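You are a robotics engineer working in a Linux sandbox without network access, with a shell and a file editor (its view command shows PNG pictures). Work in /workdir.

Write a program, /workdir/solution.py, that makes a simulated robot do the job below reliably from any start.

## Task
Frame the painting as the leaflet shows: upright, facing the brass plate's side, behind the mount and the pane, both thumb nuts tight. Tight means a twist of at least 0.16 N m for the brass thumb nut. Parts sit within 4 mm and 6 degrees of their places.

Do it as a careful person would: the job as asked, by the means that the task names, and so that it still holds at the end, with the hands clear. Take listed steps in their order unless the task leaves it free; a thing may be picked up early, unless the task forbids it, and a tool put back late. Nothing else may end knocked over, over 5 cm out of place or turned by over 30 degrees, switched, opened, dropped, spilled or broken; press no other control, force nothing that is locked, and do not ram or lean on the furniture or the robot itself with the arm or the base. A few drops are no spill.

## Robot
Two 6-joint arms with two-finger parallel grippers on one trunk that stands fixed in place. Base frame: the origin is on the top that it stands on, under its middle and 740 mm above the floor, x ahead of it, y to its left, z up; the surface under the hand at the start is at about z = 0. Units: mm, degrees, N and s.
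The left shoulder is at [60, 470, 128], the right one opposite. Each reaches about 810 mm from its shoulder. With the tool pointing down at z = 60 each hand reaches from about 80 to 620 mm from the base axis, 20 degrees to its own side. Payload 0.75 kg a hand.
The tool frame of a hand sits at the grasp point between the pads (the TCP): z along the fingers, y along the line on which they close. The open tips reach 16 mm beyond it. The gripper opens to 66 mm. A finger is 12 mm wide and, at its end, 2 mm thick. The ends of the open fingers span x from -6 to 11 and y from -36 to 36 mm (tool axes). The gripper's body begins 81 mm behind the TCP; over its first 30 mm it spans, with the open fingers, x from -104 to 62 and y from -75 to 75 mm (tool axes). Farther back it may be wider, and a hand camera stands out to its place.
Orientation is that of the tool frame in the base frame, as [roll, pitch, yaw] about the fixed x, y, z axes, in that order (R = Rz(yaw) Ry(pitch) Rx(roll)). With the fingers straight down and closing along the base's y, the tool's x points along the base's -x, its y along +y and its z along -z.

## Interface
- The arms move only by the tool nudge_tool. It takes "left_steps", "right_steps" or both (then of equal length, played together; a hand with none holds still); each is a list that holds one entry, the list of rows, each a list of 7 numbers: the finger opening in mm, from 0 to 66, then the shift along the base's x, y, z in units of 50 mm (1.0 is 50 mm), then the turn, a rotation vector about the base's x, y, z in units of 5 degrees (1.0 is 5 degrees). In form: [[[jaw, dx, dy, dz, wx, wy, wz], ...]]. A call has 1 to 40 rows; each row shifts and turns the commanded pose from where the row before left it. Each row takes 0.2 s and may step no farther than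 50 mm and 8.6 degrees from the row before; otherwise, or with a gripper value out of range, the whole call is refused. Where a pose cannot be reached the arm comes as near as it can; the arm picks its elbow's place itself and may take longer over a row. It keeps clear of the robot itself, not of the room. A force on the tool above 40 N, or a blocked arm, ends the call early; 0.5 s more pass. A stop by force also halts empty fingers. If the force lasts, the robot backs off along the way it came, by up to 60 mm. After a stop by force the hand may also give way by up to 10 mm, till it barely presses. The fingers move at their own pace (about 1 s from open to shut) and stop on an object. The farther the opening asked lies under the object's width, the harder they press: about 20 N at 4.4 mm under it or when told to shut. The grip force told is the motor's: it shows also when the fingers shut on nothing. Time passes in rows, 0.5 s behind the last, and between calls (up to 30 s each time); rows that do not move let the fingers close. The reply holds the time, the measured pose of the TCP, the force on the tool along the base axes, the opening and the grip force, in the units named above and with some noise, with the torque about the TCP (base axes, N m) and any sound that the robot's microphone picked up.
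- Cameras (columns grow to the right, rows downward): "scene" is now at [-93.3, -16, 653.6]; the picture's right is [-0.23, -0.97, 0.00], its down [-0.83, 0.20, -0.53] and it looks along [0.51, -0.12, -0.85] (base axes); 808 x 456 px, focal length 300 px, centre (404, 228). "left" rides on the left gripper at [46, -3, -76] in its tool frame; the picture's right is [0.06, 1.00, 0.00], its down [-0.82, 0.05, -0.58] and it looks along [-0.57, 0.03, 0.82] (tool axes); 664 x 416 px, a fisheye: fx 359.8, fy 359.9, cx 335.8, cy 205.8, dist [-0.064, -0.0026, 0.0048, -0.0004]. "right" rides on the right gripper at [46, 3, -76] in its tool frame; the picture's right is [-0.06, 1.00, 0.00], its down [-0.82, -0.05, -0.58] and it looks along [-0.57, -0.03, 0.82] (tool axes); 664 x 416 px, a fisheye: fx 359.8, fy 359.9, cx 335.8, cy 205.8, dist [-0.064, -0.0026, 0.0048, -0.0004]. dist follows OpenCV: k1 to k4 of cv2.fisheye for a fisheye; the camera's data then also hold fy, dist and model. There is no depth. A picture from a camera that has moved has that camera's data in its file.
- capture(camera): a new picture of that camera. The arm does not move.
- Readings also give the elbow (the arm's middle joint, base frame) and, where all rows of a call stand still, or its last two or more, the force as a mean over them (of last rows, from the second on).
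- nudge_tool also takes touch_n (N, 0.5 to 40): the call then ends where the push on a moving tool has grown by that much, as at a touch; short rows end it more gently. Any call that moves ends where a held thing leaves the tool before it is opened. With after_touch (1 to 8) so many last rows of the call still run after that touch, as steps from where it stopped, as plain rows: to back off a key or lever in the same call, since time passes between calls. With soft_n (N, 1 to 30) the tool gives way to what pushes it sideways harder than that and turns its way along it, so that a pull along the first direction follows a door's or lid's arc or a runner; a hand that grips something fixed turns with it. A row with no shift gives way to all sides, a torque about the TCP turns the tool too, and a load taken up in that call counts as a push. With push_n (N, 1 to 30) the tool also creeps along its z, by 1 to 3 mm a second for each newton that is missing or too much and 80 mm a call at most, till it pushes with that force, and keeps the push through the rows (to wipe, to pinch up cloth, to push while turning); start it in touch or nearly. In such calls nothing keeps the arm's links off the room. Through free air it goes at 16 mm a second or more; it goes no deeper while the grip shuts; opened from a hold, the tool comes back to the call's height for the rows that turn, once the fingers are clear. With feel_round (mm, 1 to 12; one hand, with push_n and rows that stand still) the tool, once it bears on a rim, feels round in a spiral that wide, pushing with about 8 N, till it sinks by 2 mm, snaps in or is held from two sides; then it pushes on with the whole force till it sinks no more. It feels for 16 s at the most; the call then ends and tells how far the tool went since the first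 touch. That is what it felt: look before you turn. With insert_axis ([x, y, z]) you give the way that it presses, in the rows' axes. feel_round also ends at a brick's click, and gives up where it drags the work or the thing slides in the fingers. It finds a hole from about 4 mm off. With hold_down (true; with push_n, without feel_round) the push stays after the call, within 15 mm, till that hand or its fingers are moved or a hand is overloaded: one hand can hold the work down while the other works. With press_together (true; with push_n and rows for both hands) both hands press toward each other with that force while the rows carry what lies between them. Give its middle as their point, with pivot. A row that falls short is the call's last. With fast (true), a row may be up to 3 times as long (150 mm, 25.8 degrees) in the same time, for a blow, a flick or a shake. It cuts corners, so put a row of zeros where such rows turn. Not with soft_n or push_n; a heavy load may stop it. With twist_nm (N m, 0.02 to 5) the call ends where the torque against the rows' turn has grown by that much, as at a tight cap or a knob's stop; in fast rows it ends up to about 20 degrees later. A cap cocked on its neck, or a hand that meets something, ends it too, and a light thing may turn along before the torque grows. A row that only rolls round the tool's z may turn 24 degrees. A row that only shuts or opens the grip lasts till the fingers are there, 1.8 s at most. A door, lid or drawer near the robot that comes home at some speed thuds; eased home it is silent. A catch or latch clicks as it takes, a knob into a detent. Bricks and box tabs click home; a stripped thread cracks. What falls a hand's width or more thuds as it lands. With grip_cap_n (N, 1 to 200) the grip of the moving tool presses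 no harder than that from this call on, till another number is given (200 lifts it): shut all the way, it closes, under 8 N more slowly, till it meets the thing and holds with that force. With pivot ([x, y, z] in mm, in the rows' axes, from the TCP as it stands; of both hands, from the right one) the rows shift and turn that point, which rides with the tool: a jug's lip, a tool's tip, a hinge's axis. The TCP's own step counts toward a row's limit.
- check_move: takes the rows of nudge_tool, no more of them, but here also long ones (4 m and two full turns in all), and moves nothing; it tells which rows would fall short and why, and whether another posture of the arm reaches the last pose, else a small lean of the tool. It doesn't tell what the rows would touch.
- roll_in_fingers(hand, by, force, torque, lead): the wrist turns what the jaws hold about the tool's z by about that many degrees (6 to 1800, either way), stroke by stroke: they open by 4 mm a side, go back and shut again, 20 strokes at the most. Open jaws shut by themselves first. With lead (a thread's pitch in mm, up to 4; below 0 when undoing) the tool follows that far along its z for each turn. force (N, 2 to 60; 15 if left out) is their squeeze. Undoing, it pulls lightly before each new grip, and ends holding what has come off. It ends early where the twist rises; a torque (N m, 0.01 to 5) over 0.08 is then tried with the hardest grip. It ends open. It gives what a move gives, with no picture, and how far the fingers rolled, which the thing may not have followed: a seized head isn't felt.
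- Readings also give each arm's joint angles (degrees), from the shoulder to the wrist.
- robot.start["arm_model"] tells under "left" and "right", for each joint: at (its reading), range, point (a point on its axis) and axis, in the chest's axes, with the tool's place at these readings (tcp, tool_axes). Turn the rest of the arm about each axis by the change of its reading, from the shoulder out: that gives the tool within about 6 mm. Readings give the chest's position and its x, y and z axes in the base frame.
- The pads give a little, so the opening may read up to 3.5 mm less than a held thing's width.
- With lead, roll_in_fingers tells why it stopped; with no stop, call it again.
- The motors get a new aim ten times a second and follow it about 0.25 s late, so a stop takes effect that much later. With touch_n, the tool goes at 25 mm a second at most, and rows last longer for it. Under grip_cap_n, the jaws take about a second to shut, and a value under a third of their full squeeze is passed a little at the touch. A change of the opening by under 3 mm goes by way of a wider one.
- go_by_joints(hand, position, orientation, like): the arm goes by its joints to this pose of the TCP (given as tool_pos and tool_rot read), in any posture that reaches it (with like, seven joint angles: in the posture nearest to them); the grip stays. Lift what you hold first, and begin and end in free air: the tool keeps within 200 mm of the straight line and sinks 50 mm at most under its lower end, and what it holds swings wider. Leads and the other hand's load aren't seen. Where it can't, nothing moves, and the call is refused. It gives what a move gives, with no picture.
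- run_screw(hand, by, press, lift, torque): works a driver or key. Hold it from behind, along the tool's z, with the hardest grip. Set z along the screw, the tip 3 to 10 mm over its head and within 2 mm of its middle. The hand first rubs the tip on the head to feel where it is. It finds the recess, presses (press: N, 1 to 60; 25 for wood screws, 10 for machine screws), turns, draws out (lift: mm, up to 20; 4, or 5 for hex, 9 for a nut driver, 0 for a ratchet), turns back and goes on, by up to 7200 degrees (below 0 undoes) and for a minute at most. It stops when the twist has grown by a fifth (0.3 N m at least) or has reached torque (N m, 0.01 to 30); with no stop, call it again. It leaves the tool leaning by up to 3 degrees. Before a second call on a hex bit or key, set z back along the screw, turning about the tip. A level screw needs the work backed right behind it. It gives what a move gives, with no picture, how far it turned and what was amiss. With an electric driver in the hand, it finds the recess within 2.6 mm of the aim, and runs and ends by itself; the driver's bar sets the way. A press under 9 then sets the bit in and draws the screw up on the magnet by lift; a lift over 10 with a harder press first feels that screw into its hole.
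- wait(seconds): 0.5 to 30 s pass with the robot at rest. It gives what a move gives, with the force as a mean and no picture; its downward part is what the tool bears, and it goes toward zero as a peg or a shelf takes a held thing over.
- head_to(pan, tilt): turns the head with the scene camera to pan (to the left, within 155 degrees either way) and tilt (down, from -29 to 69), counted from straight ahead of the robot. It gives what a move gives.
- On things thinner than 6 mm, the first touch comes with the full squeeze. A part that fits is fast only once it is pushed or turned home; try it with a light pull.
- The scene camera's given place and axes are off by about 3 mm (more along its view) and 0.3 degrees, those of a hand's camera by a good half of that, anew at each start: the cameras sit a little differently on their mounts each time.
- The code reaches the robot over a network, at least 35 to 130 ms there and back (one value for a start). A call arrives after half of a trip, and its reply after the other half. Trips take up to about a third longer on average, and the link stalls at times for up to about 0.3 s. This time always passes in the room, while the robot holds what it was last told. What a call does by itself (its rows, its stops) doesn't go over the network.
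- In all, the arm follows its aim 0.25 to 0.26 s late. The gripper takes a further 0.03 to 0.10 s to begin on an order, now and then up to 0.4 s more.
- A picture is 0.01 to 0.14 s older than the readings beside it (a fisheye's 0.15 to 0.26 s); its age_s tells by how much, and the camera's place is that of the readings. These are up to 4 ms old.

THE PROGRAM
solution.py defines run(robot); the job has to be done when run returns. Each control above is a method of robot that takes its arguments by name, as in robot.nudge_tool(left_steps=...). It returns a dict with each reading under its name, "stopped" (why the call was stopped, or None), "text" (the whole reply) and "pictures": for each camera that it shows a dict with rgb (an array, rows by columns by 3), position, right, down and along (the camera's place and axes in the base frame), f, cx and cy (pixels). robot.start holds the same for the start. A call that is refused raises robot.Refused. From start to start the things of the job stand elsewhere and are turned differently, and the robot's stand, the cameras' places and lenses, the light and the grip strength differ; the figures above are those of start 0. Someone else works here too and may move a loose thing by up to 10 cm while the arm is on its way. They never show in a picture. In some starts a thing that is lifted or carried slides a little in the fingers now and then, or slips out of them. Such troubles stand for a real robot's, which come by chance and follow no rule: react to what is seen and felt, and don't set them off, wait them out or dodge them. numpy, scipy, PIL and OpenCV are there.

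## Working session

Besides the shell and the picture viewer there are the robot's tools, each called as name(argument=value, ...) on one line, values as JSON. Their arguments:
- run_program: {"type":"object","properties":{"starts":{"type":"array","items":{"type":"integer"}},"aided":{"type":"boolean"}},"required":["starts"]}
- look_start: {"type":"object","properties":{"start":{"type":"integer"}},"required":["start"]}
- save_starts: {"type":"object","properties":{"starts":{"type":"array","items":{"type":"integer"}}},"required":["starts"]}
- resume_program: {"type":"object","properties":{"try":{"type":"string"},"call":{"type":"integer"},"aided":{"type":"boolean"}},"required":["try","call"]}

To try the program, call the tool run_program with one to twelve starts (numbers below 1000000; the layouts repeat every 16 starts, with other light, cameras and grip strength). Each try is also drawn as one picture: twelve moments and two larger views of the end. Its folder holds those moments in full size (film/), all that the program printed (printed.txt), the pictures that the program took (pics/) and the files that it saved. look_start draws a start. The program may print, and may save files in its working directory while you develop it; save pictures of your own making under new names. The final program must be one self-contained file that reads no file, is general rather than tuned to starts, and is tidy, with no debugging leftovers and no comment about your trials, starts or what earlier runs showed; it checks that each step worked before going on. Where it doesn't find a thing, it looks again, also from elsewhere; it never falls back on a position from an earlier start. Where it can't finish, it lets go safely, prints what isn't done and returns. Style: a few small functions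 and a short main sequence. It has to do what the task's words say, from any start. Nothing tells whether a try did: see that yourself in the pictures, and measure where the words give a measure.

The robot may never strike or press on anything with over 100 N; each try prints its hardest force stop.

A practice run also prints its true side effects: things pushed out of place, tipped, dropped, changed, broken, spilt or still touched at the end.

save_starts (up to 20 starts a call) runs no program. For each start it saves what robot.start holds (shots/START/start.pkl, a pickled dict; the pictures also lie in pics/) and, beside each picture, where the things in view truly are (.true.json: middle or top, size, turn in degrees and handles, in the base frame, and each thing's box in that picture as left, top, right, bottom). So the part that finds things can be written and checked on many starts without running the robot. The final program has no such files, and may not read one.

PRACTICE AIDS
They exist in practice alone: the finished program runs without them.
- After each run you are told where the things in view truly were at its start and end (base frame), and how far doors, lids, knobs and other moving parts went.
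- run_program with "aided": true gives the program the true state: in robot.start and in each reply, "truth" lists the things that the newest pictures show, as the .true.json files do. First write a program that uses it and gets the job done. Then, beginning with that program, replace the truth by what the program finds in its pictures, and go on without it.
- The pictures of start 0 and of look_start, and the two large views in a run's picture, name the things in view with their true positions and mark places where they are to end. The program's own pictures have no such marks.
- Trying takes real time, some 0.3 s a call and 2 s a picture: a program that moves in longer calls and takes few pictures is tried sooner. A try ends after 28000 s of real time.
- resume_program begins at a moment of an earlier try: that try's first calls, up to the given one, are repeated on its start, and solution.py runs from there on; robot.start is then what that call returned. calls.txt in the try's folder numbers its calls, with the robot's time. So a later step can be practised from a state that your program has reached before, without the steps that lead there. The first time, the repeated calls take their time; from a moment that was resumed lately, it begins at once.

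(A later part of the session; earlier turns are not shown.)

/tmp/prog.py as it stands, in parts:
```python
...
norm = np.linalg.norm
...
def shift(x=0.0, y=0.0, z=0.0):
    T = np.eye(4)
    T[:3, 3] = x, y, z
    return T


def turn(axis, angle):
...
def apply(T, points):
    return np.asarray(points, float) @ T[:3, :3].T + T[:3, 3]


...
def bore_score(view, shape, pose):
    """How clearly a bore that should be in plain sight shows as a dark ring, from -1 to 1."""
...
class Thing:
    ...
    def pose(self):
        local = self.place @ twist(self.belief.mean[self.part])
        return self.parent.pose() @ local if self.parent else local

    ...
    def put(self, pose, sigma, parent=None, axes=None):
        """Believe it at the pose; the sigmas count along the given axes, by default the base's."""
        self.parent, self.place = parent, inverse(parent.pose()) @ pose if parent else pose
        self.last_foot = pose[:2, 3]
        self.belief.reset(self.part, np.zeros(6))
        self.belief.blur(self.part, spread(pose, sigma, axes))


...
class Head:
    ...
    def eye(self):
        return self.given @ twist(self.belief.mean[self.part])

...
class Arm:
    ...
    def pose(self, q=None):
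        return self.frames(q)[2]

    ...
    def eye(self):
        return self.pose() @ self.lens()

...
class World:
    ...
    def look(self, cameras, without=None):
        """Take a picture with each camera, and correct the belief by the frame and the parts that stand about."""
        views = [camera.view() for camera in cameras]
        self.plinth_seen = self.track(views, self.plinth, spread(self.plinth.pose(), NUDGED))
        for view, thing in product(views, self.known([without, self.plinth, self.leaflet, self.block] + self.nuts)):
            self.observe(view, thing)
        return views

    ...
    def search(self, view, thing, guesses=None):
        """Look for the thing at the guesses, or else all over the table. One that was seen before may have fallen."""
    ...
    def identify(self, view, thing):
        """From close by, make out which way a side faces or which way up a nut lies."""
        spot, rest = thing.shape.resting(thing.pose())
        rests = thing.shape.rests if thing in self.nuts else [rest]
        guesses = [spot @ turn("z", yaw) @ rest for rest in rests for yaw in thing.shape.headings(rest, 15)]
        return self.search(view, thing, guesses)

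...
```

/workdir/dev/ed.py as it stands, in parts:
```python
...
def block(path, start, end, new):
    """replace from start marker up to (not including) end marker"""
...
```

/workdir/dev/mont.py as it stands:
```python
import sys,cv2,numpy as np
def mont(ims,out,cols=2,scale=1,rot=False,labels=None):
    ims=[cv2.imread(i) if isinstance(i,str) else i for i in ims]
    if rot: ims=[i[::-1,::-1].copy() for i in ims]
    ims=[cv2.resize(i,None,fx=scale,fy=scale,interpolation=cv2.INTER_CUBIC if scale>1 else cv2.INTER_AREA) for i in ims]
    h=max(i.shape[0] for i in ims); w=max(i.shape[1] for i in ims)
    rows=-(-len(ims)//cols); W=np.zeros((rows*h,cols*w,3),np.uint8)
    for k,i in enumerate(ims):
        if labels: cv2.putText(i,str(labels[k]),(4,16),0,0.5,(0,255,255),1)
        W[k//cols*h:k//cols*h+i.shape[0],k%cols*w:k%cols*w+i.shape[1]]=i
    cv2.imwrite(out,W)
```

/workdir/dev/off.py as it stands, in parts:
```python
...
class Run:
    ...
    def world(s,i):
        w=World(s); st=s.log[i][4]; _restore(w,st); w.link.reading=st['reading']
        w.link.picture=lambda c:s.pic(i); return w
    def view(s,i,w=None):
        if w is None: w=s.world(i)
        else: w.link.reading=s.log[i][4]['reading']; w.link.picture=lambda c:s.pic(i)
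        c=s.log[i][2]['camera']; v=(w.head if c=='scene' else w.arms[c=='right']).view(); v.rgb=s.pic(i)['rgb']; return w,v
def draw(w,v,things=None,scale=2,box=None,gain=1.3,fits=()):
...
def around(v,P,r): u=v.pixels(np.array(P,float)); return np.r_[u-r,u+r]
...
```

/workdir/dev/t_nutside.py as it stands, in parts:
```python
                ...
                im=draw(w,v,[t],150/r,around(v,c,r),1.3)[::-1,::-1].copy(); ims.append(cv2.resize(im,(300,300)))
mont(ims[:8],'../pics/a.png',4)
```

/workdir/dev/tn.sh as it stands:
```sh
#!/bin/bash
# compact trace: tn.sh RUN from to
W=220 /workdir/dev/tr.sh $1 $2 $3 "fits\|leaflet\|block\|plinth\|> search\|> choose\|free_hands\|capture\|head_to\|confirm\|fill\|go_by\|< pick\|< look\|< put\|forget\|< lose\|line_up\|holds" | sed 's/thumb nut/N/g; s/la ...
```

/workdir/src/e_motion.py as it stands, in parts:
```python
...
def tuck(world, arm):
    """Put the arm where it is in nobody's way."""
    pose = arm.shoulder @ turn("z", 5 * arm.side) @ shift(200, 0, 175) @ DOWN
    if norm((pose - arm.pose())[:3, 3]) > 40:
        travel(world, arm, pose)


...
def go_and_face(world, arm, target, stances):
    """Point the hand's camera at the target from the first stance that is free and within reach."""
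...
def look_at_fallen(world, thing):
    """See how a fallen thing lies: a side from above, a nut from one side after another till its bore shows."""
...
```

```bash
cd /workdir/dev && cat t_nutid.py off.py harness.py x_res.py x_notight.py build.sh && ls ../runs/018_start30 && cd .. && dev/tn.sh 018_start30 0 200 | cut -c1-170 | head -120
```

```text
from off import *
for name,lo in (('017_start30',365),('014_start19',340)):
  R=Run(name); out=[]
  for i in [c for c in R.caps if c>lo and R.log[c][2]['camera']!='scene'][:60]:
    w,v=R.view(i); t=w.things[9]; T=[x for x in R.log[i][3]['truth'] if 'nut' in x['name'] and x['tilt']>20]
    if not t.known or t.parent or not T: continue
    t.last_foot=t.pose()[:2,3]; e=v.camera.eye()[:3,3]-t.pose()[:3,3]
    f=w.identify(v,t); P=t.pose(); tl=degrees(acos(np.clip(P[2,2],-1,1)))
    out.append('%d(d%.0f,a%.0f):%s'%(i,norm(e),degrees(acos(e[2]/norm(e))),'none' if not f else '%.0f/%.0f q%.2f b%.1f%s'%(tl,degrees(atan2(P[1,2],P[0,2])) if 20<tl<160 else 0,f.quality,bore_score(v,t.shape,P),' BAD' if abs(tl-T[0]['tilt'])>10 else '')))
  print(*out,sep='; ')
import sys,pickle,glob,json,time; sys.path[:0]=['/tmp','/workdir/dev']
import prog; from prog import *; from prog import _restore,_pp
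from mont import mont
def truth(start):
    T=json.load(open(f'/workdir/shots/{start%16}/pics/000_scene.true.json'))['things']; return [(t['name'].split()[-1],tpose(t)) for t in T]
def tpose(t):
    n=t['name'].split()[-1]; x,y,_=t['centre']; P=shift(x,y,t['foot_top_z'][0])@turn('z',t['yaw']+(0 if n=='side' else 90))
    return P@shift({'side':4,'leaflet':-96.5}.get(n,0))
class Run:
    def __init__(s,name):
        s.dir=glob.glob(f'/workdir/runs/{name}')[0]; s.log={e[0]:e for e in pickle.load(open(s.dir+'/log.pkl','rb'))}
        s.startno=int(s.dir.split('start')[1].split('_')[0]); s.start=pickle.load(open('/workdir/shots/0/start.pkl','rb'))
        s.caps=[i for i,e in s.log.items() if e[1]=='capture']
        s.files=[f for f in sorted(glob.glob(s.dir+'/pics/*.png'),key=lambda f:int(f.split('/')[-1].split('_')[0])) if not f.split('/')[-1].startswith('000')][-len(s.caps):]
    def pic(s,i):
        e=s.log[i]; p=dict(e[3]['pictures'][e[2]['camera']]); p['rgb']=cv2.imread(s.files[s.caps.index(i)])[...,::-1].copy(); return p
    def world(s,i):
        w=World(s); st=s.log[i][4]; _restore(w,st); w.link.reading=st['reading']
        w.link.picture=lambda c:s.pic(i); return w
    def view(s,i,w=None):
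        if w is None: w=s.world(i)
        else: w.link.reading=s.log[i][4]['reading']; w.link.picture=lambda c:s.pic(i)
        c=s.log[i][2]['camera']; v=(w.head if c=='scene' else w.arms[c=='right']).view(); v.rgb=s.pic(i)['rgb']; return w,v
def draw(w,v,things=None,scale=2,box=None,gain=1.3,fits=()):
    im=cv2.resize(np.clip(v.rgb[...,::-1]*gain,0,255).astype(np.uint8),None,fx=scale,fy=scale,interpolation=cv2.INTER_CUBIC)
    F=[]
    for t in (w.known() if things is None else things):
        F.append(Fit(v,t.shape,inverse(v.camera.eye())@t.pose(),np.eye(6),w.screens(v,[t])))
    for f in F+list(fits):
        for u in f.edges(f.pose)[0]: cv2.circle(im,tuple(np.rint(((u+.5)*scale-.5)*16).astype(int).tolist()),12,(0,255,0) if f in F else (255,0,255),-1,cv2.LINE_AA,4)
    if box is not None: b=(np.maximum(box,0)*scale).astype(int); im=im[b[1]:b[3],b[0]:b[2]]
    return im.copy()
def around(v,P,r): u=v.pixels(np.array(P,float)); return np.r_[u-r,u+r]
pp=_pp

# ======== DEV HARNESS
import pickle as _pk, traceback as _tb, time as _time
_LOG = []; _W = []; _N = [0]
import warnings as _wa; _wa.simplefilter('ignore', UserWarning)
np.set_printoptions(suppress=True, linewidth=220, precision=2)
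def _label(w, x):
    if x is None: return None
    return x.name if isinstance(x, Arm) else w.things.index(x)
def _state(w):
    return dict(mean=w.belief.mean.copy(), cov=w.belief.cov.copy(), given=w.head.given.copy(),
                reading={k: v for k, v in w.link.reading.items() if k not in ('pictures', 'arm_model')},
                things=[(None if t.place is None else t.place.copy(), _label(w, t.parent)) for t in w.things],
                arms=[(a.command.copy(), a.jaw, a.in_step) for a in w.arms])
def _restore(w, s):
    w.belief.mean, w.belief.cov, w.head.given = s['mean'].copy(), s['cov'].copy(), s['given'].copy()
    for t, (p, par) in zip(w.things, s['things']):
        t.place = p; t.parent = None if par is None else w.things[par] if isinstance(par, int) else w.arms[par == 'right']
    for a, x in zip(w.arms, s['arms']): a.command, a.jaw, a.in_step = x[:3]
_TXT = []
def note(*a):
    _TXT.append('%d ' % _N[0] + ' '.join(('%.2f' % x if isinstance(x, float) else str(x)) for x in a))
def _pp(T):
    return '[%.1f %.1f %.1f | %.1f %.1f %.1f]' % (*T[:3, 3], *Rotation.from_matrix(T[:3, :3]).as_euler('xyz', degrees=True))
def _wrap(cls, name, after=None, before=None):
    old = getattr(cls, name) if cls else globals().get(name)
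    if old is None: return
    def new(*a, **k):
        if before: before(*a, **k)
        r = old(*a, **k)
        if after: after(r, *a, **k)
        return r
    if cls: setattr(cls, name, new)
    else: globals()[name] = new
def _after_call(r, link, control, **k):
    _N[0] += 1
    slim = {a: b for a, b in r.items() if a != 'pictures'}
    slim['pictures'] = {c: {a: b for a, b in p.items() if a != 'rgb'} for c, p in (r.get('pictures') or {}).items()}
    _LOG.append((_N[0], control, k, slim, _state(_W[0]) if control != 'nudge_tool' else [(a.command.copy(), a.joints()) for a in _W[0].arms]))
    if control == 'capture': note('capture', k['camera'])
    elif control == 'nudge_tool':
        a = _W[0].arms['right_steps' in k]
        note('  move', a.name[0], len(k[a.name + '_steps'][0]), 't', r['t'], _pp(a.pose()), 'lag', a.joints() - a.command, 'w', a.opening(), 'Tz %.2f' % (links(a.joints())[2][:3, 2] @ r[a.name + '_ft_torque']),
             r['stopped'] or '', *[l for l in r['text'].split('\n') if any(x in l.lower() for x in ('sound', 'reach', 'heard', 'thud', 'click', 'crack', 'left the'))])
    else: note(control, k, r['stopped'], r['text'][:400].split('\nt:')[0] if control not in ('head_to', 'go_by_joints') else '')
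_FITS = []
def _after_fit(f, w, view, thing, *a):
    _FITS.append('%s%s:%.2f' % (getattr(view.camera, 'name', 'h')[0], w.things.index(thing) if thing in w.things else 'F', f.quality))
def _after_track(r, w, views, focus, *a, **k):
    c = apply(focus.pose(), np.mean(focus.shape.hull[0], 0))
    T = [t for t in _LOG[-1][3].get('truth', []) if t['name'].split()[-1] == focus.name.split()[-1]]
    t = min(T, key=lambda t: norm(t['centre'] - c)) if T else None
    note('   =', r, _short(focus), 'mid', c.round(1), *(['TRUE', t['centre'], int(t['yaw']), t['tilt']] if t else []),
         *(['inhand', _pp(inverse(focus.parent.pose()) @ focus.pose())] if isinstance(focus.parent, Arm) else []), 'Q', *[x.split(':')[0][0] + x[-3:] for x in _FITS])
    _FITS.clear()
def _flush(*a, **k):
    if _FITS: note('    fits', *[x for x in _FITS if not x.endswith('0.00')])
    _FITS.clear()
def _short(x):
    if isinstance(x, Thing): return '%s%d' % (x.name, _W[0].things.index(x)) + (_pp(x.pose()) if x.known else '')
    if isinstance(x, (Arm, Seat)): return x.name
    if isinstance(x, Grip): return 'grip' + _pp(x.pose)
    if isinstance(x, np.ndarray) and x.shape == (4, 4): return _pp(x)
    if isinstance(x, Fit): return 'q%.2f' % x.quality
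    if isinstance(x, (tuple, list)): return '(' + ' '.join(map(_short, x)) + ')'
    if isinstance(x, (float, np.floating)): return '%.2f' % x
    if isinstance(x, (int, bool, str, np.bool_)) or x is None: return str(x)
    return ''
def _trace(cls, name):
    _wrap(cls, name, lambda r, *a, **k: note('<', name, _short(r), *[_short(x) for x in a if isinstance(x, Thing)]), lambda *a, **k: note('>', name, *map(_short, a)))
def _install():
    _wrap(World, '__init__', before=lambda w, r: _W.insert(0, w))
    _wrap(Link, 'call', _after_call)
    _wrap(World, 'fit', _after_fit)
    _trace(World, 'search'); _trace(Planner, 'choose')
    _wrap(World, 'track', _after_track, _flush); _wrap(World, 'look', _flush); _wrap(None, 'calibrate', _flush); _trace(Thing, 'forget'); _trace(Seat, 'holds')
    _wrap(World, 'confirm', lambda r, w, v, t: note('   confirm', r, t.name, float(colour_score(v[0], t.shape, t.pose(), v[0].free)[0]) if t.shape.tints else ''))
    for n in _TRACED: _trace(None, n)
    Trouble.__init__ = lambda s, m: (Exception.__init__(s, m), note('TROUBLE', m))[0]
_TRACED = 'look_again look_at_fallen lose calibrate pick insert put_down tighten fill line_up lower free_hands set_aside'.split()
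_run = run
def run(robot):
    _install(); t0 = _time.process_time()
    try: _run(robot)
    except Exception: note(_tb.format_exc()); print(_tb.format_exc()[-300:])
    finally:
        if _W:
            for t in _W[0].things: note('END', _short(t))
            _LOG.append((_N[0] + 1, 'end', {}, {}, _state(_W[0])))
        print('calls', _N[0], 'cpu %.0f' % (_time.process_time() - t0), 'troubles', sum('TROUBLE' in x for x in _TXT))
        _pk.dump(_LOG, open('log.pkl', 'wb')); open('trace.txt', 'w').write('\n'.join(_TXT) + '\n')

def run(robot):
    world = _resumed(robot)
    for t in world.things: t.last_foot = t.pose()[:2, 3] if t.known else np.array(_FOOT)
    steps = seats(world)
    for seat in steps: seat.done = any(p.known and seat.has(p) for p in seat.parts)
    for seat in [s for s in steps if not s.done][:_COUNT]:
        if not persist(12, seat.name, fill, world, seat): break
    persist(3, "standing clear", stand_clear, world, seat)
    print([int(s.done) for s in steps])

def tighten(world, arm, nut, seat, cameras):
    grip_nut_afresh(world, arm, nut, cameras); arm.roll(100, 8); seat.holds = lambda thing: seat.gap(thing)[0] < 4
#!/bin/bash
# build.sh [extra.py ...]  -> solution.py with harness ; build.sh final -> clean
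cd /workdir
if [ "$1" = final ]; then cat src/*.py > solution.py; else cat src/*.py "$@" dev/harness.py > solution.py; fi
cat src/*.py > /tmp/prog.py; grep -q '^def run' /tmp/prog.py || echo 'def run(robot): pass' >> /tmp/prog.py; cat dev/harness.py >> /tmp/prog.py
python3 -c "import ast;ast.parse(open('/workdir/solution.py').read())" && wc -l solution.py
calls.txt
film
film.png
log.pkl
pics
printed.txt
solution.py
trace.txt
```

```bash
cd /workdir && grep -nE "look_at_fallen|> pick|put_down|TROUBLE|< search|choose" runs/018_start30/trace.txt | cut -c1-200 | head -50
```

```text
13:295 < search q0.90 thumb nut9[335.2 -426.1 11.8 | 156.7 90.0 21.7]
14:295 > choose  right thumb nut
15:295 < choose (9.04 right grip[0.0 6.4 16.3 | -180.0 -20.0 -90.0] [330.0 -260.0 0.0 | 0.0 0.0 0.0])
16:295 > pick  right thumb nut10[142.7 -368.2 -0.2 | 0.0 -0.0 -59.9] grip[0.0 6.4 16.3 | -180.0 -20.0 -90.0] 35
22:297 < search q0.78 thumb nut10[142.6 -368.0 -0.2 | 0.0 0.0 -61.5]
48:314 > put_down  thumb nut10[145.0 -365.9 41.5 | 0.3 0.5 -61.7] [330.0 -260.0 0.0 | 0.0 0.0 0.0]
65:327 < put_down None thumb nut10[331.0 -259.8 0.0 | 0.0 0.0 0.3]
82:330 > choose  right thumb nut
83:330 < choose (2.10 right grip[3.0 1.7 18.0 | -180.0 0.0 -150.0] 1)
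84:330 > pick  right thumb nut10[330.3 -258.8 -0.0 | -0.0 -0.0 0.4] grip[3.0 1.7 18.0 | -180.0 0.0 -150.0] 35
90:332 < search q0.69 thumb nut10[331.2 -260.4 -0.1 | 0.0 -0.0 2.4]
172:374 > look_at_fallen  thumb nut9[335.4 -427.0 11.8 | 156.9 90.0 21.9]
178:376 < search q0.64 thumb nut9[329.2 -435.5 20.9 | -180.0 0.0 45.8]
180:377 < look_at_fallen None thumb nut9[329.2 -435.5 20.9 | -180.0 0.0 45.8]
181:377 > choose  left thumb nut
182:377 < choose (6.74 right grip[-8.3 0.0 5.1 | 0.0 38.0 0.0] [295.2 -189.1 11.8 | -120.0 90.0 0.0])
183:377 > pick  right thumb nut9[329.2 -435.5 20.9 | -180.0 0.0 45.8] grip[-8.3 0.0 5.1 | 0.0 38.0 0.0] 35
207:388 > put_down  thumb nut9[328.1 -436.0 53.1 | -179.8 -1.5 46.5] [295.2 -189.1 11.8 | -120.0 90.0 0.0]
219:396 < put_down None thumb nut9[295.0 -188.4 11.8 | -120.1 90.0 0.0]
233:399 > look_at_fallen  thumb nut9[292.0 -189.0 11.8 | 170.5 90.0 -68.4]
239:401 < search q0.61 thumb nut9[291.6 -188.4 11.7 | -179.0 90.0 -58.9]
245:403 < search q0.58 thumb nut9[287.1 -180.1 0.0 | -0.0 -0.0 120.9]
251:405 < search q0.53 thumb nut9[286.3 -181.2 0.0 | 0.0 0.0 118.1]
253:406 < look_at_fallen None thumb nut9[286.3 -181.2 0.0 | 0.0 0.0 118.1]
254:406 > choose  left thumb nut
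255:406 < choose (7.08 right grip[-3.5 0.0 18.0 | 180.0 0.0 -0.0] [130.0 20.0 0.0 | 0.0 0.0 150.0])
256:406 > pick  right thumb nut9[286.3 -181.2 0.0 | 0.0 0.0 118.1] grip[-3.5 0.0 18.0 | 180.0 0.0 -0.0] 35
262:408 < search q0.72 thumb nut9[291.4 -188.4 11.8 | 170.0 90.0 -71.0]
263:408 TROUBLE the thumb nut is not where it was
276:411 > look_at_fallen  thumb nut9[291.3 -188.6 11.7 | 173.8 90.0 -67.2]
282:413 < search q0.69 thumb nut9[292.2 -187.8 11.7 | 171.6 90.0 -66.2]
288:415 < search q0.69 thumb nut9[278.3 -185.6 11.8 | -169.5 90.0 -137.7]
294:417 < search q0.55 thumb nut9[286.2 -181.0 0.0 | -0.0 -0.0 31.3]
296:418 < look_at_fallen None thumb nut9[286.2 -181.0 0.0 | -0.0 -0.0 31.3]
297:418 > choose  left thumb nut
298:418 < choose (7.09 right grip[-0.0 -3.5 18.0 | 180.0 0.0 90.0] [130.0 20.0 0.0 | 0.0 0.0 60.0])
299:418 > pick  right thumb nut9[286.2 -181.0 0.0 | -0.0 -0.0 31.3] grip[-0.0 -3.5 18.0 | 180.0 0.0 90.0] 35
305:420 < search q0.64 thumb nut9[291.4 -188.6 11.7 | 166.5 90.0 -73.6]
306:420 TROUBLE the thumb nut is not where it was
319:423 > look_at_fallen  thumb nut9[291.4 -188.7 11.7 | 169.3 90.0 -70.8]
325:425 < search q0.72 thumb nut9[291.8 -187.9 11.7 | 178.3 90.0 -60.6]
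331:427 < search q0.66 thumb nut9[277.4 -184.4 11.8 | -161.1 90.0 -134.8]
337:429 < search q0.55 thumb nut9[286.4 -180.8 0.0 | -0.0 0.0 29.6]
339:430 < look_at_fallen None thumb nut9[286.4 -180.8 0.0 | -0.0 0.0 29.6]
340:430 > choose  left thumb nut
341:430 < choose (7.13 right grip[-1.8 -3.0 18.0 | 180.0 0.0 60.0] [130.0 20.0 0.0 | 0.0 0.0 120.0])
342:430 > pick  right thumb nut9[286.4 -180.8 0.0 | -0.0 0.0 29.6] grip[-1.8 -3.0 18.0 | 180.0 0.0 60.0] 35
348:432 < search q0.64 thumb nut9[291.0 -188.6 11.7 | 107.1 90.0 -134.2]
349:432 TROUBLE the thumb nut is not where it was
362:435 > look_at_fallen  thumb nut9[291.1 -188.7 11.7 | 93.6 90.0 -147.8]
```

```bash
cd /workdir/dev && ./build.sh >/dev/null && cat > t_x.py <<'E'
from off import *
R=Run('018_start30'); ims=[]
for i in [c for c in R.caps if c>399 and R.log[c][2]['camera']!='scene'][:12]:
    w,v=R.view(i); t=w.things[9]; T=[x for x in R.log[i][3]['truth'] if 'nut' in x['name'] and x['tilt']>20]
    t.put(shift(291.5,-188.5)@turn('z',120)@t.shape.rests[1]@shift(0,0,10.5),(1,1,1,1,1,1))
    e=v.camera.eye()[:3,3]-t.pose()[:3,3]
    f=w.identify(v,t); P=t.pose(); tl=degrees(acos(np.clip(P[2,2],-1,1)))
    print('%d(d%.0f,a%.0f):%s'%(i,norm(e),degrees(acos(e[2]/norm(e))),'none' if not f else '%.0f/%.0f q%.2f b%.1f'%(tl,degrees(atan2(P[1,2],P[0,2])) if 20<tl<160 else 0,f.quality,bore_score(v,t.shape,P))),T[0]['centre'],apply(P,(0,0,10.5)).round(1))
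    ims.append(cv2.resize(draw(w,v,[t],4,around(v,T[0]['centre'],45)),(300,300)))
cv2.imwrite('../pics/a.png',np.vstack([np.hstack(ims[:4]),np.hstack(ims[4:8])]))
E
python3 t_x.py
```

```text
401(d189,a52):90/121 q0.64 b0.0 [288.0, -178.0, 12.0] [ 287.  -178.4   11.7]
403(d249,a37):0/0 q0.57 b0.0 [288.0, -178.0, 12.0] [ 286.5 -179.6   10.5]
405(d237,a25):0/0 q0.52 b0.0 [288.0, -178.0, 12.0] [ 286.3 -180.7   10.5]
408(d148,a21):90/119 q0.72 b0.0 [288.0, -178.0, 12.0] [ 286.3 -179.2   11.8]
413(d190,a51):90/122 q0.70 b0.0 [288.0, -178.0, 12.0] [ 287.  -178.3   11.7]
415(d248,a37):90/-60 q0.72 b0.0 [288.0, -178.0, 12.0] [ 287.1 -180.3   11.8]
417(d236,a25):0/0 q0.55 b0.0 [288.0, -178.0, 12.0] [ 286.4 -180.6   10.5]
420(d148,a20):90/120 q0.64 b0.0 [288.0, -178.0, 12.0] [ 286.2 -179.5   11.7]
425(d190,a52):90/121 q0.74 b0.0 [288.0, -178.0, 12.0] [ 287.1 -178.1   11.7]
427(d249,a37):0/0 q0.53 b0.0 [288.0, -178.0, 12.0] [ 286.2 -179.6   10.5]
429(d236,a25):90/124 q0.58 b0.0 [288.0, -178.0, 12.0] [ 286.5 -179.2   11.8]
432(d147,a20):90/118 q0.65 b0.0 [288.0, -178.0, 12.0] [ 286.  -179.4   11.8]
```

View /workdir/pics/a.png

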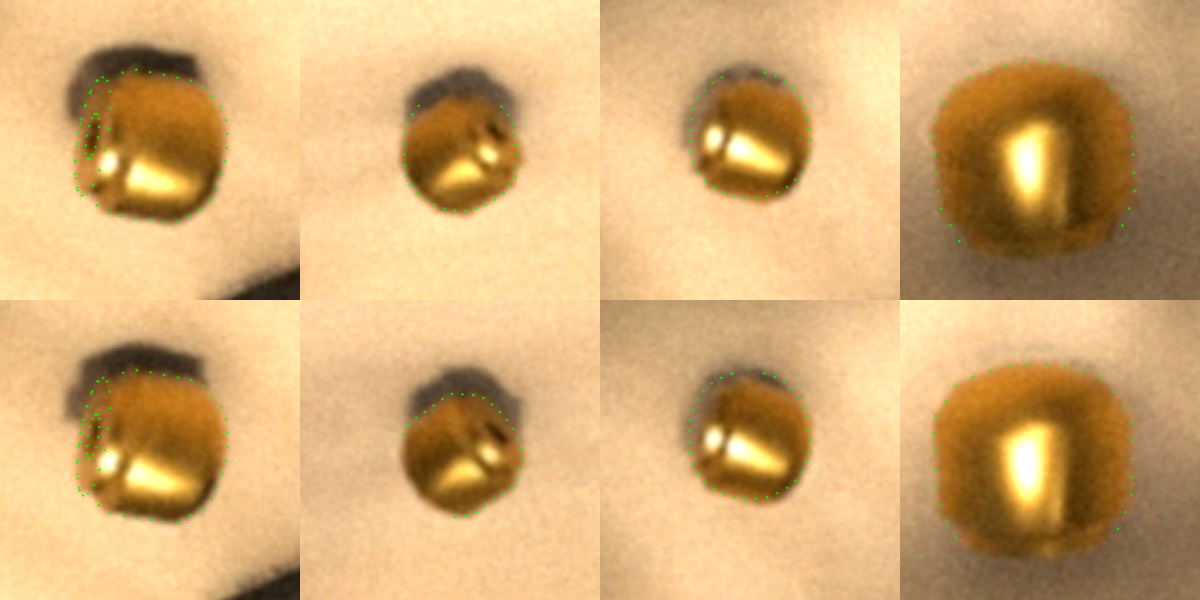

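```bash
cd /workdir/dev && python3 - <<'E'
from ed import *
block('e','def look_at_fallen','# ---------------------------------------------------------------- choosing an arm','''def look_at_fallen(world, thing):
    """See from above how a fallen thing lies; a nut shows that only from close by."""
    middle, is_nut = apply(thing.pose(), np.mean(thing.shape.hull[0], 0)), thing in world.nuts
    arm = world.arms[int(middle[1] < 0)]
    if go_and_face(world, arm, middle, product((165, 190, 230) if is_nut else (250, 310), (-15, 0, 20), (0, 90, -90))):
        view, = world.look([arm], thing)
        if not (is_nut and world.identify(view, thing)):
            world.search(view, thing)
    tuck(world, arm)


''')
E
grep -n -A16 "^def look_at_fallen" ../src/e_motion.py | tail -6; cd .. && dev/build.sh dev/x_state.py dev/x_res.py dev/x_notight.py
```

```text
150-# ---------------------------------------------------------------- choosing an arm and a grip
151-
152-def feasible(options, most=None):
153-    """The first so many options whose cost, their first item, is finite; the cheapest comes first."""
154-    return sorted(islice((option for option in options if option[0] < np.inf), most), key=first_item)
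155-
1936 solution.py
```

resume_program(try="014_start30", call=293, aided=true)

```text
start 30: the program ran to its end; ended at 1613 s after 413 calls; force stops 0; side effects: none; picture: runs/019_start30/film.png
truly, at the start (base frame, mm): grooved frame side middle [173.0, -84.0, 52.0], turned -5.0 degrees; grooved frame side middle [180.0, -235.0, 52.0], turned 56.0 degrees; wheat field painting middle [164.0, 305.0, 65.0], turned -98.0 degrees; cream window mount middle [273.0, 289.0, 65.0], turned -98.0 degrees; clear pane middle [219.0, 297.0, 65.0], turned -98.0 degrees; frame top rail middle [299.0, -253.0, 11.0], turned 71.0 degrees; brass thumb nut middle [147.0, -367.0, 11.0], turned -129.0 degrees; brass thumb nut middle [357.0, -404.0, 11.0], turned -93.0 degrees; slate plinth middle [280.0, 0.0, 83.0], turned -90.0 degrees; slotted block middle [219.0, 297.0, 15.0], turned -98.0 degrees; leaflet middle [498.0, -391.0, 133.0], turned -91.0 degrees
truly, at the end (base frame, mm): grooved frame side middle [280.0, 84.0, 88.0], turned 89.0 degrees; grooved frame side middle [280.0, -83.0, 88.0], turned -90.0 degrees; wheat field painting middle [289.0, 1.0, 87.0], turned -90.0 degrees; cream window mount middle [280.0, 2.0, 87.0], turned -90.0 degrees; clear pane middle [270.0, 1.0, 87.0], turned -90.0 degrees; frame top rail middle [280.0, 1.0, 146.0], turned 90.0 degrees; brass thumb nut middle [296.0, -176.0, 12.0], turned 35.0 degrees; brass thumb nut middle [280.0, -86.0, 172.0], turned 167.0 degrees; leaflet middle [498.0, -391.0, 133.0], turned -91.0 degrees; slotted block middle [219.0, 297.0, 15.0], turned -98.0 degrees
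right thumb nut: the right arm was stopped in row 12 (right hand): the held thing left the tool; the commanded pose is now the measured one
right thumb nut: the thumb nut is not where it was
right thumb nut: the thumb nut is not where it was
right thumb nut: the right arm was stopped in row 9 (right hand): the held thing left the tool; the commanded pose is now the measured one
left thumb nut: the thumb nut is not where it was
left thumb nut: the right arm was stopped in row 8 (right hand): the held thing left the tool; the commanded pose is now the measured one
left thumb nut: the thumb nut is not where it was
left thumb nut: the thumb nut is not where it was
left thumb nut: the thumb nut is not where it was
[1, 1, 1, 1, 1, 1, 1, 0]
calls 706 cpu 163 troubles 9
```

```bash
cd /workdir && grep -nE "> look_at_fallen|> pick|> put_down|TROUBLE|< search q|< choose|> insert" runs/019_start30/trace.txt | sed 's/thumb nut/n/g; s/the commanded pose is now the measured one//' | cut -c1-170 | head -90
```

```text
13:295 < search q0.90 n9[335.2 -426.1 11.8 | 156.7 90.0 21.7]
15:295 < choose (9.04 right grip[0.0 6.4 16.3 | -180.0 -20.0 -90.0] [330.0 -260.0 0.0 | 0.0 0.0 0.0])
16:295 > pick  right n10[142.7 -368.2 -0.2 | 0.0 -0.0 -59.9] grip[0.0 6.4 16.3 | -180.0 -20.0 -90.0] 35
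22:297 < search q0.77 n10[142.7 -368.0 -0.1 | 0.0 0.0 -61.0]
48:314 > put_down  n10[144.0 -365.3 38.2 | -0.1 0.5 -60.1] [330.0 -260.0 0.0 | 0.0 0.0 0.0]
50:315 TROUBLE the right arm was stopped in row 12 (right hand): the held thing left the tool; 
71:321 < search q0.81 n10[296.7 -360.7 -0.0 | -0.0 -0.0 1.6]
73:321 < choose (2.12 right grip[3.0 1.7 18.0 | -180.0 0.0 -150.0] 1)
74:321 > pick  right n10[296.7 -360.7 -0.0 | -0.0 -0.0 1.6] grip[3.0 1.7 18.0 | -180.0 0.0 -150.0] 35
80:323 < search q0.62 n10[296.4 -361.0 20.9 | -180.0 -0.0 -179.3]
81:323 TROUBLE the n is not where it was
97:326 > look_at_fallen  n9[335.2 -426.2 11.8 | 158.2 90.0 23.2]
103:328 < search q0.80 n9[328.0 -434.9 20.9 | -180.0 0.0 45.7]
106:329 > look_at_fallen  n10[296.4 -360.8 20.8 | -180.0 -0.0 179.6]
112:331 < search q0.68 n10[296.1 -360.8 20.9 | 180.0 0.0 177.8]
116:332 < choose (6.76 right grip[-8.3 0.0 5.1 | 0.0 38.0 0.0] [320.9 -254.8 11.8 | 30.0 90.0 0.0])
118:332 < choose (10.55 right grip[-1.8 -3.0 0.0 | 0.0 0.0 60.0] [170.0 -60.0 21.0 | 180.0 0.0 30.0])
119:332 > pick  right n9[328.0 -434.9 20.9 | -180.0 0.0 45.7] grip[-8.3 0.0 5.1 | 0.0 38.0 0.0] 35
146:346 > put_down  n9[327.5 -434.9 52.8 | -179.7 -0.2 45.0] [320.9 -254.8 11.8 | 30.0 90.0 0.0]
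180:362 > look_at_fallen  n9[320.9 -254.1 11.8 | 7.7 90.0 -22.1]
186:364 < search q0.65 n9[338.7 -264.6 11.7 | -178.4 90.0 -26.4]
189:365 > look_at_fallen  n10[295.2 -362.3 20.9 | 180.0 0.0 177.0]
195:367 < search q0.67 n10[295.1 -362.3 20.9 | 180.0 0.0 178.4]
199:368 < choose (6.92 right grip[-8.3 0.0 14.9 | 180.0 -38.0 -0.0] [250.0 -220.0 0.0 | 0.0 0.0 150.0])
201:368 < choose (10.56 right grip[-1.8 -3.0 0.0 | 0.0 0.0 60.0] [170.0 -60.0 21.0 | 180.0 0.0 30.0])
202:368 > pick  right n9[338.7 -264.6 11.7 | -178.5 90.0 -26.5] grip[-8.3 0.0 14.9 | 180.0 -38.0 -0.0] 35
225:378 > put_down  n9[337.6 -265.6 45.2 | 47.6 89.7 -161.0] [250.0 -220.0 0.0 | 0.0 0.0 150.0]
254:388 < choose (2.09 right grip[-0.0 -3.5 18.0 | 180.0 0.0 90.0] 3)
255:388 > pick  right n9[252.5 -220.5 -0.0 | 0.0 0.0 150.6] grip[-0.0 -3.5 18.0 | 180.0 0.0 90.0] 35
261:390 < search q0.68 n9[252.6 -221.1 20.9 | -180.0 0.0 -30.5]
262:390 TROUBLE the n is not where it was
278:393 > look_at_fallen  n9[252.6 -221.0 20.8 | -180.0 0.0 -29.7]
284:395 < search q0.65 n9[252.3 -220.9 20.9 | -180.0 -0.0 -30.3]
287:396 > look_at_fallen  n10[295.0 -362.3 20.8 | 180.0 0.0 176.9]
293:398 < search q0.70 n10[294.7 -362.6 20.9 | 180.0 0.0 176.6]
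297:399 < choose (6.57 right grip[-8.3 0.0 5.1 | 0.0 38.0 0.0] [175.2 -149.1 11.8 | -120.0 90.0 0.0])
299:399 < choose (10.56 right grip[-1.8 -3.0 0.0 | 0.0 0.0 60.0] [170.0 -60.0 21.0 | 180.0 0.0 30.0])
300:399 > pick  right n9[252.3 -220.9 20.9 | -180.0 -0.0 -30.2] grip[-8.3 0.0 5.1 | 0.0 38.0 0.0] 35
322:408 > put_down  n9[252.4 -218.7 55.5 | 179.7 -0.1 -30.4] [175.2 -149.1 11.8 | -120.0 90.0 0.0]
350:418 > look_at_fallen  n9[177.4 -149.4 11.8 | -14.0 90.0 105.7]
356:420 < search q0.61 n9[177.2 -148.2 11.7 | 2.3 90.0 124.4]
359:421 > look_at_fallen  n10[294.3 -362.6 20.9 | 180.0 0.0 177.1]
365:423 < search q0.71 n10[294.4 -362.8 20.9 | 180.0 0.0 177.3]
369:424 < choose (7.02 right grip[-4.9 0.0 18.3 | 180.0 52.0 180.0] [170.0 -140.0 0.0 | 0.0 0.0 120.0])
371:424 < choose (10.58 right grip[-3.5 0.0 0.0 | 0.0 0.0 0.0] [290.0 -180.0 21.0 | 180.0 0.0 120.0])
372:424 > pick  right n9[177.2 -148.2 11.7 | 2.3 90.0 124.4] grip[-4.9 0.0 18.3 | 180.0 52.0 180.0] 35
396:435 > put_down  n9[177.6 -147.8 41.7 | 7.9 89.3 129.0] [170.0 -140.0 0.0 | 0.0 0.0 120.0]
428:448 < choose (2.07 right grip[3.0 1.7 18.0 | -180.0 0.0 -150.0] 1)
429:448 > pick  right n9[169.1 -141.6 -0.0 | -0.0 0.0 120.5] grip[3.0 1.7 18.0 | -180.0 0.0 -150.0] 35
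435:450 < search q0.55 n9[170.4 -142.0 -0.1 | 0.0 -0.0 122.1]
448:458 TROUBLE the right arm was stopped in row 9 (right hand): the held thing left the tool; 
469:464 < search q0.80 n9[169.6 -141.1 -0.0 | -0.0 -0.0 1.1]
471:464 < choose (2.07 right grip[-3.0 1.7 18.0 | 180.0 0.0 -30.0] 5)
472:464 > pick  right n9[169.6 -141.1 -0.0 | -0.0 -0.0 1.1] grip[-3.0 1.7 18.0 | 180.0 0.0 -30.0] 35
478:466 < search q0.56 n9[170.9 -141.9 -0.1 | -0.0 0.0 3.8]
495:474 > insert  n9[169.6 -142.4 31.7 | 0.0 0.3 3.8] right n 5
555:503 > look_at_fallen  n10[294.5 -362.5 20.8 | 180.0 0.0 178.0]
561:505 < search q0.69 n10[294.5 -362.7 20.9 | 180.0 0.0 178.4]
565:506 < choose (10.56 right grip[-1.8 -3.0 0.0 | 0.0 0.0 60.0] [170.0 -60.0 21.0 | 180.0 0.0 30.0])
566:506 > pick  right n10[294.5 -362.7 20.9 | 180.0 0.0 178.4] grip[-1.8 -3.0 0.0 | 0.0 0.0 60.0] 35
588:515 > put_down  n10[296.0 -362.7 54.1 | 179.8 0.1 178.9] [170.0 -60.0 21.0 | 180.0 0.0 30.0]
614:526 > look_at_fallen  n10[171.5 -59.0 21.0 | 180.0 -0.0 30.2]
620:528 < search q0.66 n10[170.7 -59.7 -0.0 | 0.0 0.0 -147.2]
624:529 < choose (2.17 left grip[1.8 -3.0 18.0 | 180.0 0.0 120.0] 4)
625:529 > pick  left n10[170.7 -59.7 -0.0 | 0.0 0.0 -147.2] grip[1.8 -3.0 18.0 | 180.0 0.0 120.0] 35
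631:531 < search q0.60 n10[170.6 -58.4 21.0 | 180.0 0.0 31.6]
632:531 TROUBLE the n is not where it was
645:534 > look_at_fallen  n10[170.9 -58.5 21.1 | 180.0 0.0 31.5]
651:536 < search q0.56 n10[169.9 -58.9 21.0 | -180.0 -0.0 31.3]
655:537 < choose (6.50 right grip[-4.9 0.0 1.7 | 0.0 -52.0 180.0] [259.1 -265.2 11.8 | -150.0 90.0 0.0])
656:537 > pick  right n10[169.9 -58.9 21.0 | -180.0 -0.0 31.3] grip[-4.9 0.0 1.7 | 0.0 -52.0 180.0] 35
675:547 TROUBLE the right arm was stopped in row 8 (right hand): the held thing left the tool; 
693:553 < search q0.85 n10[171.6 -59.6 -0.0 | -0.0 -0.0 0.1]
695:553 < choose (2.13 left grip[-3.0 1.7 18.0 | 180.0 0.0 -30.0] 2)
696:553 > pick  left n10[171.6 -59.6 -0.0 | -0.0 -0.0 0.1] grip[-3.0 1.7 18.0 | 180.0 0.0 -30.0] 35
702:555 < search q0.55 n10[170.1 -59.0 21.0 | -180.0 -0.0 -179.3]
703:555 TROUBLE the n is not where it was
716:558 > look_at_fallen  n10[170.7 -59.2 21.1 | -180.0 0.0 -178.7]
722:560 < search q0.57 n10[169.9 -60.2 21.0 | -180.0 -0.0 -178.5]
726:561 < choose (10.53 right grip[3.5 -0.0 0.0 | 0.0 0.0 180.0] [210.0 -180.0 21.0 | 180.0 0.0 150.0])
727:561 > pick  right n10[169.9 -60.2 21.0 | -180.0 -0.0 -178.5] grip[3.5 -0.0 0.0 | 0.0 0.0 180.0] 35
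749:570 > put_down  n10[170.8 -60.1 54.8 | 179.7 -0.1 -176.4] [210.0 -180.0 21.0 | 180.0 0.0 150.0]
774:580 > look_at_fallen  n10[209.4 -179.8 21.0 | 180.0 0.0 150.5]
780:582 < search q0.57 n10[209.6 -179.8 20.8 | -180.0 0.0 146.9]
784:583 < choose (6.57 right grip[-8.3 0.0 5.1 | 0.0 38.0 0.0] [295.2 -189.1 11.8 | -120.0 90.0 0.0])
785:583 > pick  right n10[209.6 -179.8 20.8 | -180.0 0.0 146.9] grip[-8.3 0.0 5.1 | 0.0 38.0 0.0] 35
807:592 > put_down  n10[210.0 -180.5 53.6 | -179.9 0.4 146.5] [295.2 -189.1 11.8 | -120.0 90.0 0.0]
832:602 > look_at_fallen  n10[301.7 -187.2 11.8 | -14.0 90.0 103.5]
838:604 < search q0.64 n10[291.7 -169.3 11.8 | -179.1 90.0 124.8]
842:605 < choose (6.90 right grip[-8.3 0.0 14.9 | 180.0 -38.0 -0.0] [250.0 -260.0 0.0 | 0.0 0.0 150.0])
```

```bash
cd /workdir && for r in 30,52 438,450 664,677; do sed -n "${r}p" runs/019_start30/trace.txt | grep -vE "capture|fits" | sed 's/thumb nut/n/g; s/the commanded pose is now the measured one//; s/lag \[[^]]*\]//' | cut -c1-250; echo; done
```

```text
301   move r 3 t 622.00 [150.2 -364.4 22.0 | 179.5 -19.7 -150.3]  w 48.00 Tz -0.03 
302   move r 3 t 623.10 [149.9 -364.5 21.8 | 179.5 -19.7 -150.3]  w 48.00 Tz -0.03 
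303   move r 3 t 624.50 [149.7 -364.4 21.5 | 179.5 -19.7 -150.3]  w 48.00 Tz -0.05 
304   move r 3 t 625.60 [149.5 -364.5 21.3 | 179.5 -19.8 -150.3]  w 48.00 Tz -0.01 
305   move r 3 t 626.80 [149.4 -364.6 21.2 | 179.5 -19.8 -150.3]  w 48.00 Tz 0.03 
306   move r 3 t 628.00 [149.3 -364.6 21.1 | 179.5 -19.8 -150.3]  w 48.00 Tz 0.01 
307   move r 3 t 629.20 [149.3 -364.7 21.0 | 179.6 -19.8 -150.3]  w 48.00 Tz -0.03 
308   move r 3 t 630.30 [149.2 -364.7 20.7 | 179.6 -19.8 -150.3]  w 48.00 Tz -0.03 
309   move r 3 t 631.50 [149.1 -364.7 20.6 | 179.6 -19.9 -150.3]  w 48.00 Tz -0.05 
310   move r 3 t 632.60 [149.0 -364.8 20.5 | 179.6 -19.9 -150.3]  w 48.00 Tz -0.06 
311   move r 3 t 634.20 [148.9 -364.7 20.5 | 179.6 -19.9 -150.3]  w 22.90 Tz 0.00 
312   move r 8 t 636.40 [150.4 -361.9 58.8 | 179.5 -19.9 -149.9]  w 22.90 Tz -0.01 
314    = True plinth0[275.9 0.5 0.8 | 0.0 0.1 0.1] mid [275.9   0.5  10.8] TRUE [280.0, 0.0, 83.0] -90 0 Q r.00 h.89 r.00 h.90 h.90 r.00
314    = True n10[144.0 -365.3 38.2 | -0.1 0.5 -60.1] mid [ 144.1 -365.4   48.7] TRUE [148.0, -364.0, 48.0] -129 1 inhand [-0.4 -0.0 21.8 | -160.1 -0.0 -90.0] Q r.70 h.67 r.68 h.67 h.68 r.69
314 < pick None n10[144.0 -365.3 38.2 | -0.1 0.5 -60.1]
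314 > put_down  n10[144.0 -365.3 38.2 | -0.1 0.5 -60.1] [330.0 -260.0 0.0 | 0.0 0.0 0.0]
315   move r 17 t 640.00 [286.0 -279.6 62.6 | 179.2 -18.6 -105.2]  w 0.00 Tz -0.02 stopped in row 12 (right hand): the held thing left the tool;  stopped in row 12 (right hand): the held thing left the tool; the commanded pose is now the measured one
315 TROUBLE the right arm was stopped in row 12 (right hand): the held thing left the tool; 
315 > fill  right n
315 > free_hands  right n

452    = True plinth0[275.0 -1.5 0.9 | -0.0 0.1 -0.1] mid [275.   -1.5  10.9] TRUE [280.0, 0.0, 83.0] -90 0 Q r.67 r.68
452    = True n9[170.4 -142.3 -0.3 | -0.0 -0.0 119.0] mid [ 170.4 -142.3   10.2] TRUE [176.0, -140.0, 11.0] -26 0 Q r.56 r.54
452    confirm True n 1.00
453   move r 8 t 984.20 [168.7 -140.3 19.1 | -179.9 0.1 -30.8]  w 47.70 Tz -0.04 
454   move r 3 t 985.40 [168.7 -140.6 18.9 | -179.9 0.1 -30.8]  w 47.70 Tz 0.01 
455   move r 3 t 986.60 [168.6 -140.7 18.7 | -179.9 0.1 -30.8]  w 47.70 Tz 0.00 
456   move r 3 t 987.80 [167.9 -140.4 18.7 | 180.0 0.1 -30.9]  w 47.70 Tz 0.01 
457   move r 3 t 989.30 [168.1 -139.8 18.6 | -179.8 -0.0 -30.9]  w 22.60 Tz -0.05 
458   move r 9 t 991.70 [167.5 -139.1 52.8 | -179.7 -0.1 -31.1]  w 0.00 Tz 0.03 stopped in row 9 (right hand): the held thing left the tool;  stopped in row 9 (right hand): the held thing left the tool; the commanded pose is now the measured one
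458 TROUBLE the right arm was stopped in row 9 (right hand): the held thing left the tool; 
458 > fill  right n
458 > free_hands  right n

541    = True plinth0[272.7 -3.2 0.9 | -0.0 0.1 -0.3] mid [272.7  -3.2  10.9] TRUE [280.0, 0.0, 83.0] -90 0 Q r.36 r.52
541    = True n10[172.0 -58.3 20.7 | -180.0 0.0 43.7] mid [172.  -58.3  10.2] TRUE [177.0, -57.0, 11.0] -116 180 Q r.57 r.58
541    confirm True n 0.83
542   move r 8 t 1212.10 [166.5 -64.2 17.4 | -179.9 51.9 -136.2]  w 47.70 Tz 0.06 
543   move r 3 t 1213.30 [167.0 -61.3 19.0 | 179.9 52.1 -136.5]  w 47.70 Tz -0.05 
544   move r 3 t 1214.40 [167.0 -61.0 19.1 | 179.8 52.1 -136.5]  w 47.70 Tz -0.05 
545   move r 3 t 1215.60 [168.3 -61.2 18.8 | 179.7 52.0 -136.8]  w 47.70 Tz 0.08 
546   move r 3 t 1217.20 [168.4 -59.7 18.9 | 179.2 52.2 -136.9]  w 22.90 Tz 0.05 
547   move r 8 t 1219.60 [168.5 -62.2 49.9 | 180.0 52.0 -136.6]  w 0.00 Tz -0.04 stopped in row 8 (right hand): the held thing left the tool;  stopped in row 8 (right hand): the held thing left the tool; the commanded pose is now the measured one
547 TROUBLE the right arm was stopped in row 8 (right hand): the held thing left the tool; 
547 > fill  left n
547 > free_hands  left n
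```

```bash
cd /workdir/dev && cat scan.py; python3 scan.py '01[2-9]*' | cut -c1-260 | head -70
```

```text
# scan.py 'glob' : slides in hand, sounds, enter retries, troubles
import sys,glob,re,pickle,numpy as np
for d in sorted(glob.glob('/workdir/runs/'+sys.argv[1])):
    last={}; out=[]; ups=[]; n=0
    for l in open(d+'/trace.txt'):
        m=re.match(r'(\d+) +\> pick \w+ (.*?)\[',l)
        if m: last={}; g=np.array(re.search(r'grip\[(.*?)\]',l)[1].replace('|','').split(),float)
        m=re.match(r'(\d+) += (\w+) (.*?)\[.*inhand \[(.*?)\]',l)
        if m:
            v=np.array(m[4].replace('|','').split(),float)
            if m[2]=='False': out.append(f'{m[1]}:{m[3]} unseen')
            if m[3] in last:
                dv=(v-last[m[3]]+180)%360-180
                if abs(dv[:3]).max()>2.5 or abs(dv[3:]).max()>2.5: out.append(f'{m[1]}:{m[3]}{dv.round().astype(int).tolist()}'.replace(' ',''))
            last[m[3]]=v
        if '> line_up' in l: n+=1
        if '< insert' in l: ups.append(n); n=0
        if 'TROUBLE' in l: out.append(l.strip()[:90])
    for e in pickle.load(open(d+'/log.pkl','rb')):
        for k in e[3]:
            if 'sound' in k or 'heard' in k: out.append(f'{e[0]}:{k}={e[3][k]}')
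    print(d.split('/')[-1],''.join(map(str,ups)),*out)
012_start16 11111111 123:painting3[0,0,5,0,0,0] 228:toprail6[-1,0,5,0,0,0] 409:thumbnut10[2,0,0,0,0,-150]
012_start17 111111 152 TROUBLE the mount is not where it was 157 TROUBLE the mount is not where it was 164 TROUBLE the mount is not where it was 169 TROUBLE the mount is not where it was 174 TROUBLE the mount is not where it was 179 TROUBLE the mount is not wh
012_start18 112311 426 TROUBLE the right arm was stopped: stopped in row 36 (right hand): the held thing left 435 TROUBLE the thumb nut is not where it was 474 TROUBLE the plinth is not where it was 478:thumbnut10[-1,0,3,0,0,0] 479 TROUBLE the right arm was st
012_start20 111115 86:side7[0,0,3,0,0,0] 103:side7[20,1,-6,0,10,-180] 145:painting3[0,0,4,0,0,0] 173 TROUBLE the mount is not where it was 178 TROUBLE the mount is not where it was 183 TROUBLE the mount is not where it was 190 TROUBLE the mount is not where it
012_start24 11112112 431:thumbnut9[4,0,1,10,17,-2]
012_start26 311231 280:pane5[3,0,0,1,0,0] 353:thumbnut9[1,0,0,0,0,150] 564 TROUBLE the thumb nut does not get tight 583:thumbnut9[-4,0,0,11,-17,-62] 584 TROUBLE the right arm was stopped: stopped in row 5 (right hand): the held thing left  626:thumbnut10[1,0,0
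012_start27 11221111 188:mount4[3,0,-1,2,0,0] 227:pane5[-2,0,7,-1,0,0] 241:pane5[1,0,3,-1,0,0] 396 TROUBLE the thumb nut is not where it was 435:thumbnut9[0,0,2,0,0,180]
012_start29 22225111 149:painting3[-7,0,-1,-3,0,0] 152:painting3[-2,0,0,-3,0,0] 198:mount4[-3,0,0,-2,0,0] 307:pane5 unseen 514:thumbnut9[-1,0,1,0,0,-60]
013_start17 11111111 277:thumbnut9[0,0,-4,0,0,-150] 520:thumbnut10[0,0,0,0,0,-150]
013_start18 11111111 217:pane5[-2,0,4,-2,0,0] 464:thumbnut9[2,0,-3,0,0,-180]
013_start26 11112212 340:thumbnut10[-2,0,2,0,0,-150] 521:thumbnut9[1,0,3,0,0,-150]
013_start32 11211111 72 TROUBLE the side is not where it was 129:painting3[0,0,7,0,0,0] 142:painting3[3,0,-1,1,0,0] 226:pane5[1,0,7,0,0,0] 462:thumbnut10[-1,0,-2,0,0,-180]
013_start38 11112111 80:side8[0,0,4,0,0,0] 155:mount4[0,0,5,-1,0,0] 206:pane5[-3,0,0,-2,0,0] 466:thumbnut9[2,0,-3,0,0,-150]
013_start45 31111311 147:painting3[-5,0,-2,0,0,0] 240:pane5 unseen 502:thumbnut9[0,0,-2,0,0,-120]
014_start13 1 43 TROUBLE the right arm was stopped in row 9 (right hand): the held thing left the tool;  120 TROUBLE the part is not to be found 154 TROUBLE the part is not to be found 188 TROUBLE the part is not to be found 222 TROUBLE the part is not to be f
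014_start15 11111112 118:painting3[-3,0,0,-1,0,0] 316:thumbnut10[1,0,0,0,0,180]
014_start19 1111121 44:side7[1,0,5,0,0,0] 162:mount4[-2,-1,-3,2,0,0] 219 TROUBLE the top rail is not where it was 321 TROUBLE the right arm was stopped in row 30 (right hand): the held thing left the tool 352 TROUBLE the thumb nut is not where it was 381 TROUB
014_start21 11121113 160:mount4[1,-1,5,-1,0,0] 166:mount4[-5,-1,0,3,0,0] 245:toprail6[-2,0,5,0,1,-1] 298:thumbnut10[0,0,2,0,0,180] 369:thumbnut9[0,0,-1,0,0,-150]
014_start23 11111211 42:side8[2,0,10,0,1,0] 311:thumbnut10[1,0,-1,0,0,-180] 315:thumbnut10[0,0,3,0,0,0] 375:thumbnut9[0,0,-3,0,0,180] 379:thumbnut9[0,0,3,0,0,0]
014_start25 11111111 207:pane5 unseen 230:toprail6[1,0,5,0,0,0] 325:thumbnut9[2,0,3,20,0,0]
014_start28 11113111 158:mount4[-1,1,-3,0,0,0] 203:pane5[4,0,-1,3,0,0] 347:thumbnut9[0,0,0,0,0,180]
014_start30 111111 67 TROUBLE the side is not where it was 72 TROUBLE the side is not where it was 77 TROUBLE the side is not where it was 82 TROUBLE the side is not where it was 180:mount4[0,1,7,0,1,0] 219:pane5[0,0,4,0,0,0] 257:toprail6[1,0,3,0,0,0] 289 TROU
014_start31 11413111 122:painting3[-2,0,6,0,0,0] 130:painting3[6,0,-2,4,0,0] 143:painting3[3,0,-1,2,0,0] 243:pane5[0,0,7,0,0,0] 400:thumbnut10[0,0,-1,0,0,-150]
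014_start33 11211111 39 TROUBLE the right arm was stopped in row 9 (right hand): the held thing left the tool;  158:painting3[6,0,0,4,0,0] 234:pane5[0,0,4,0,0,0] 248:pane5 unseen 320:thumbnut9[0,0,-4,0,0,-150] 388:thumbnut10[1,0,1,0,0,-180]
014_start34 11112112 86:side8[4,0,3,0,3,0] 256:toprail6[-1,0,10,0,0,0] 352:thumbnut10[0,0,-2,0,0,-150]
014_start36 11113111 47:side8[1,0,4,0,2,0] 101:side7[20,1,-4,0,10,-180] 232:pane5[0,0,5,0,0,0] 238:pane5[-9,0,-1,6,0,0] 342:thumbnut10[0,0,0,0,0,-180] 408:thumbnut9[1,0,2,0,0,-150]Traceback (most recent call last):
  File "/workdir/dev/scan.py", line 5, in <module>
    for l in open(d+'/trace.txt'):
             ~~~~^^^^^^^^^^^^^^^^
FileNotFoundError: [Errno 2] No such file or directory: '/workdir/runs/015_start101/trace.txt'
```

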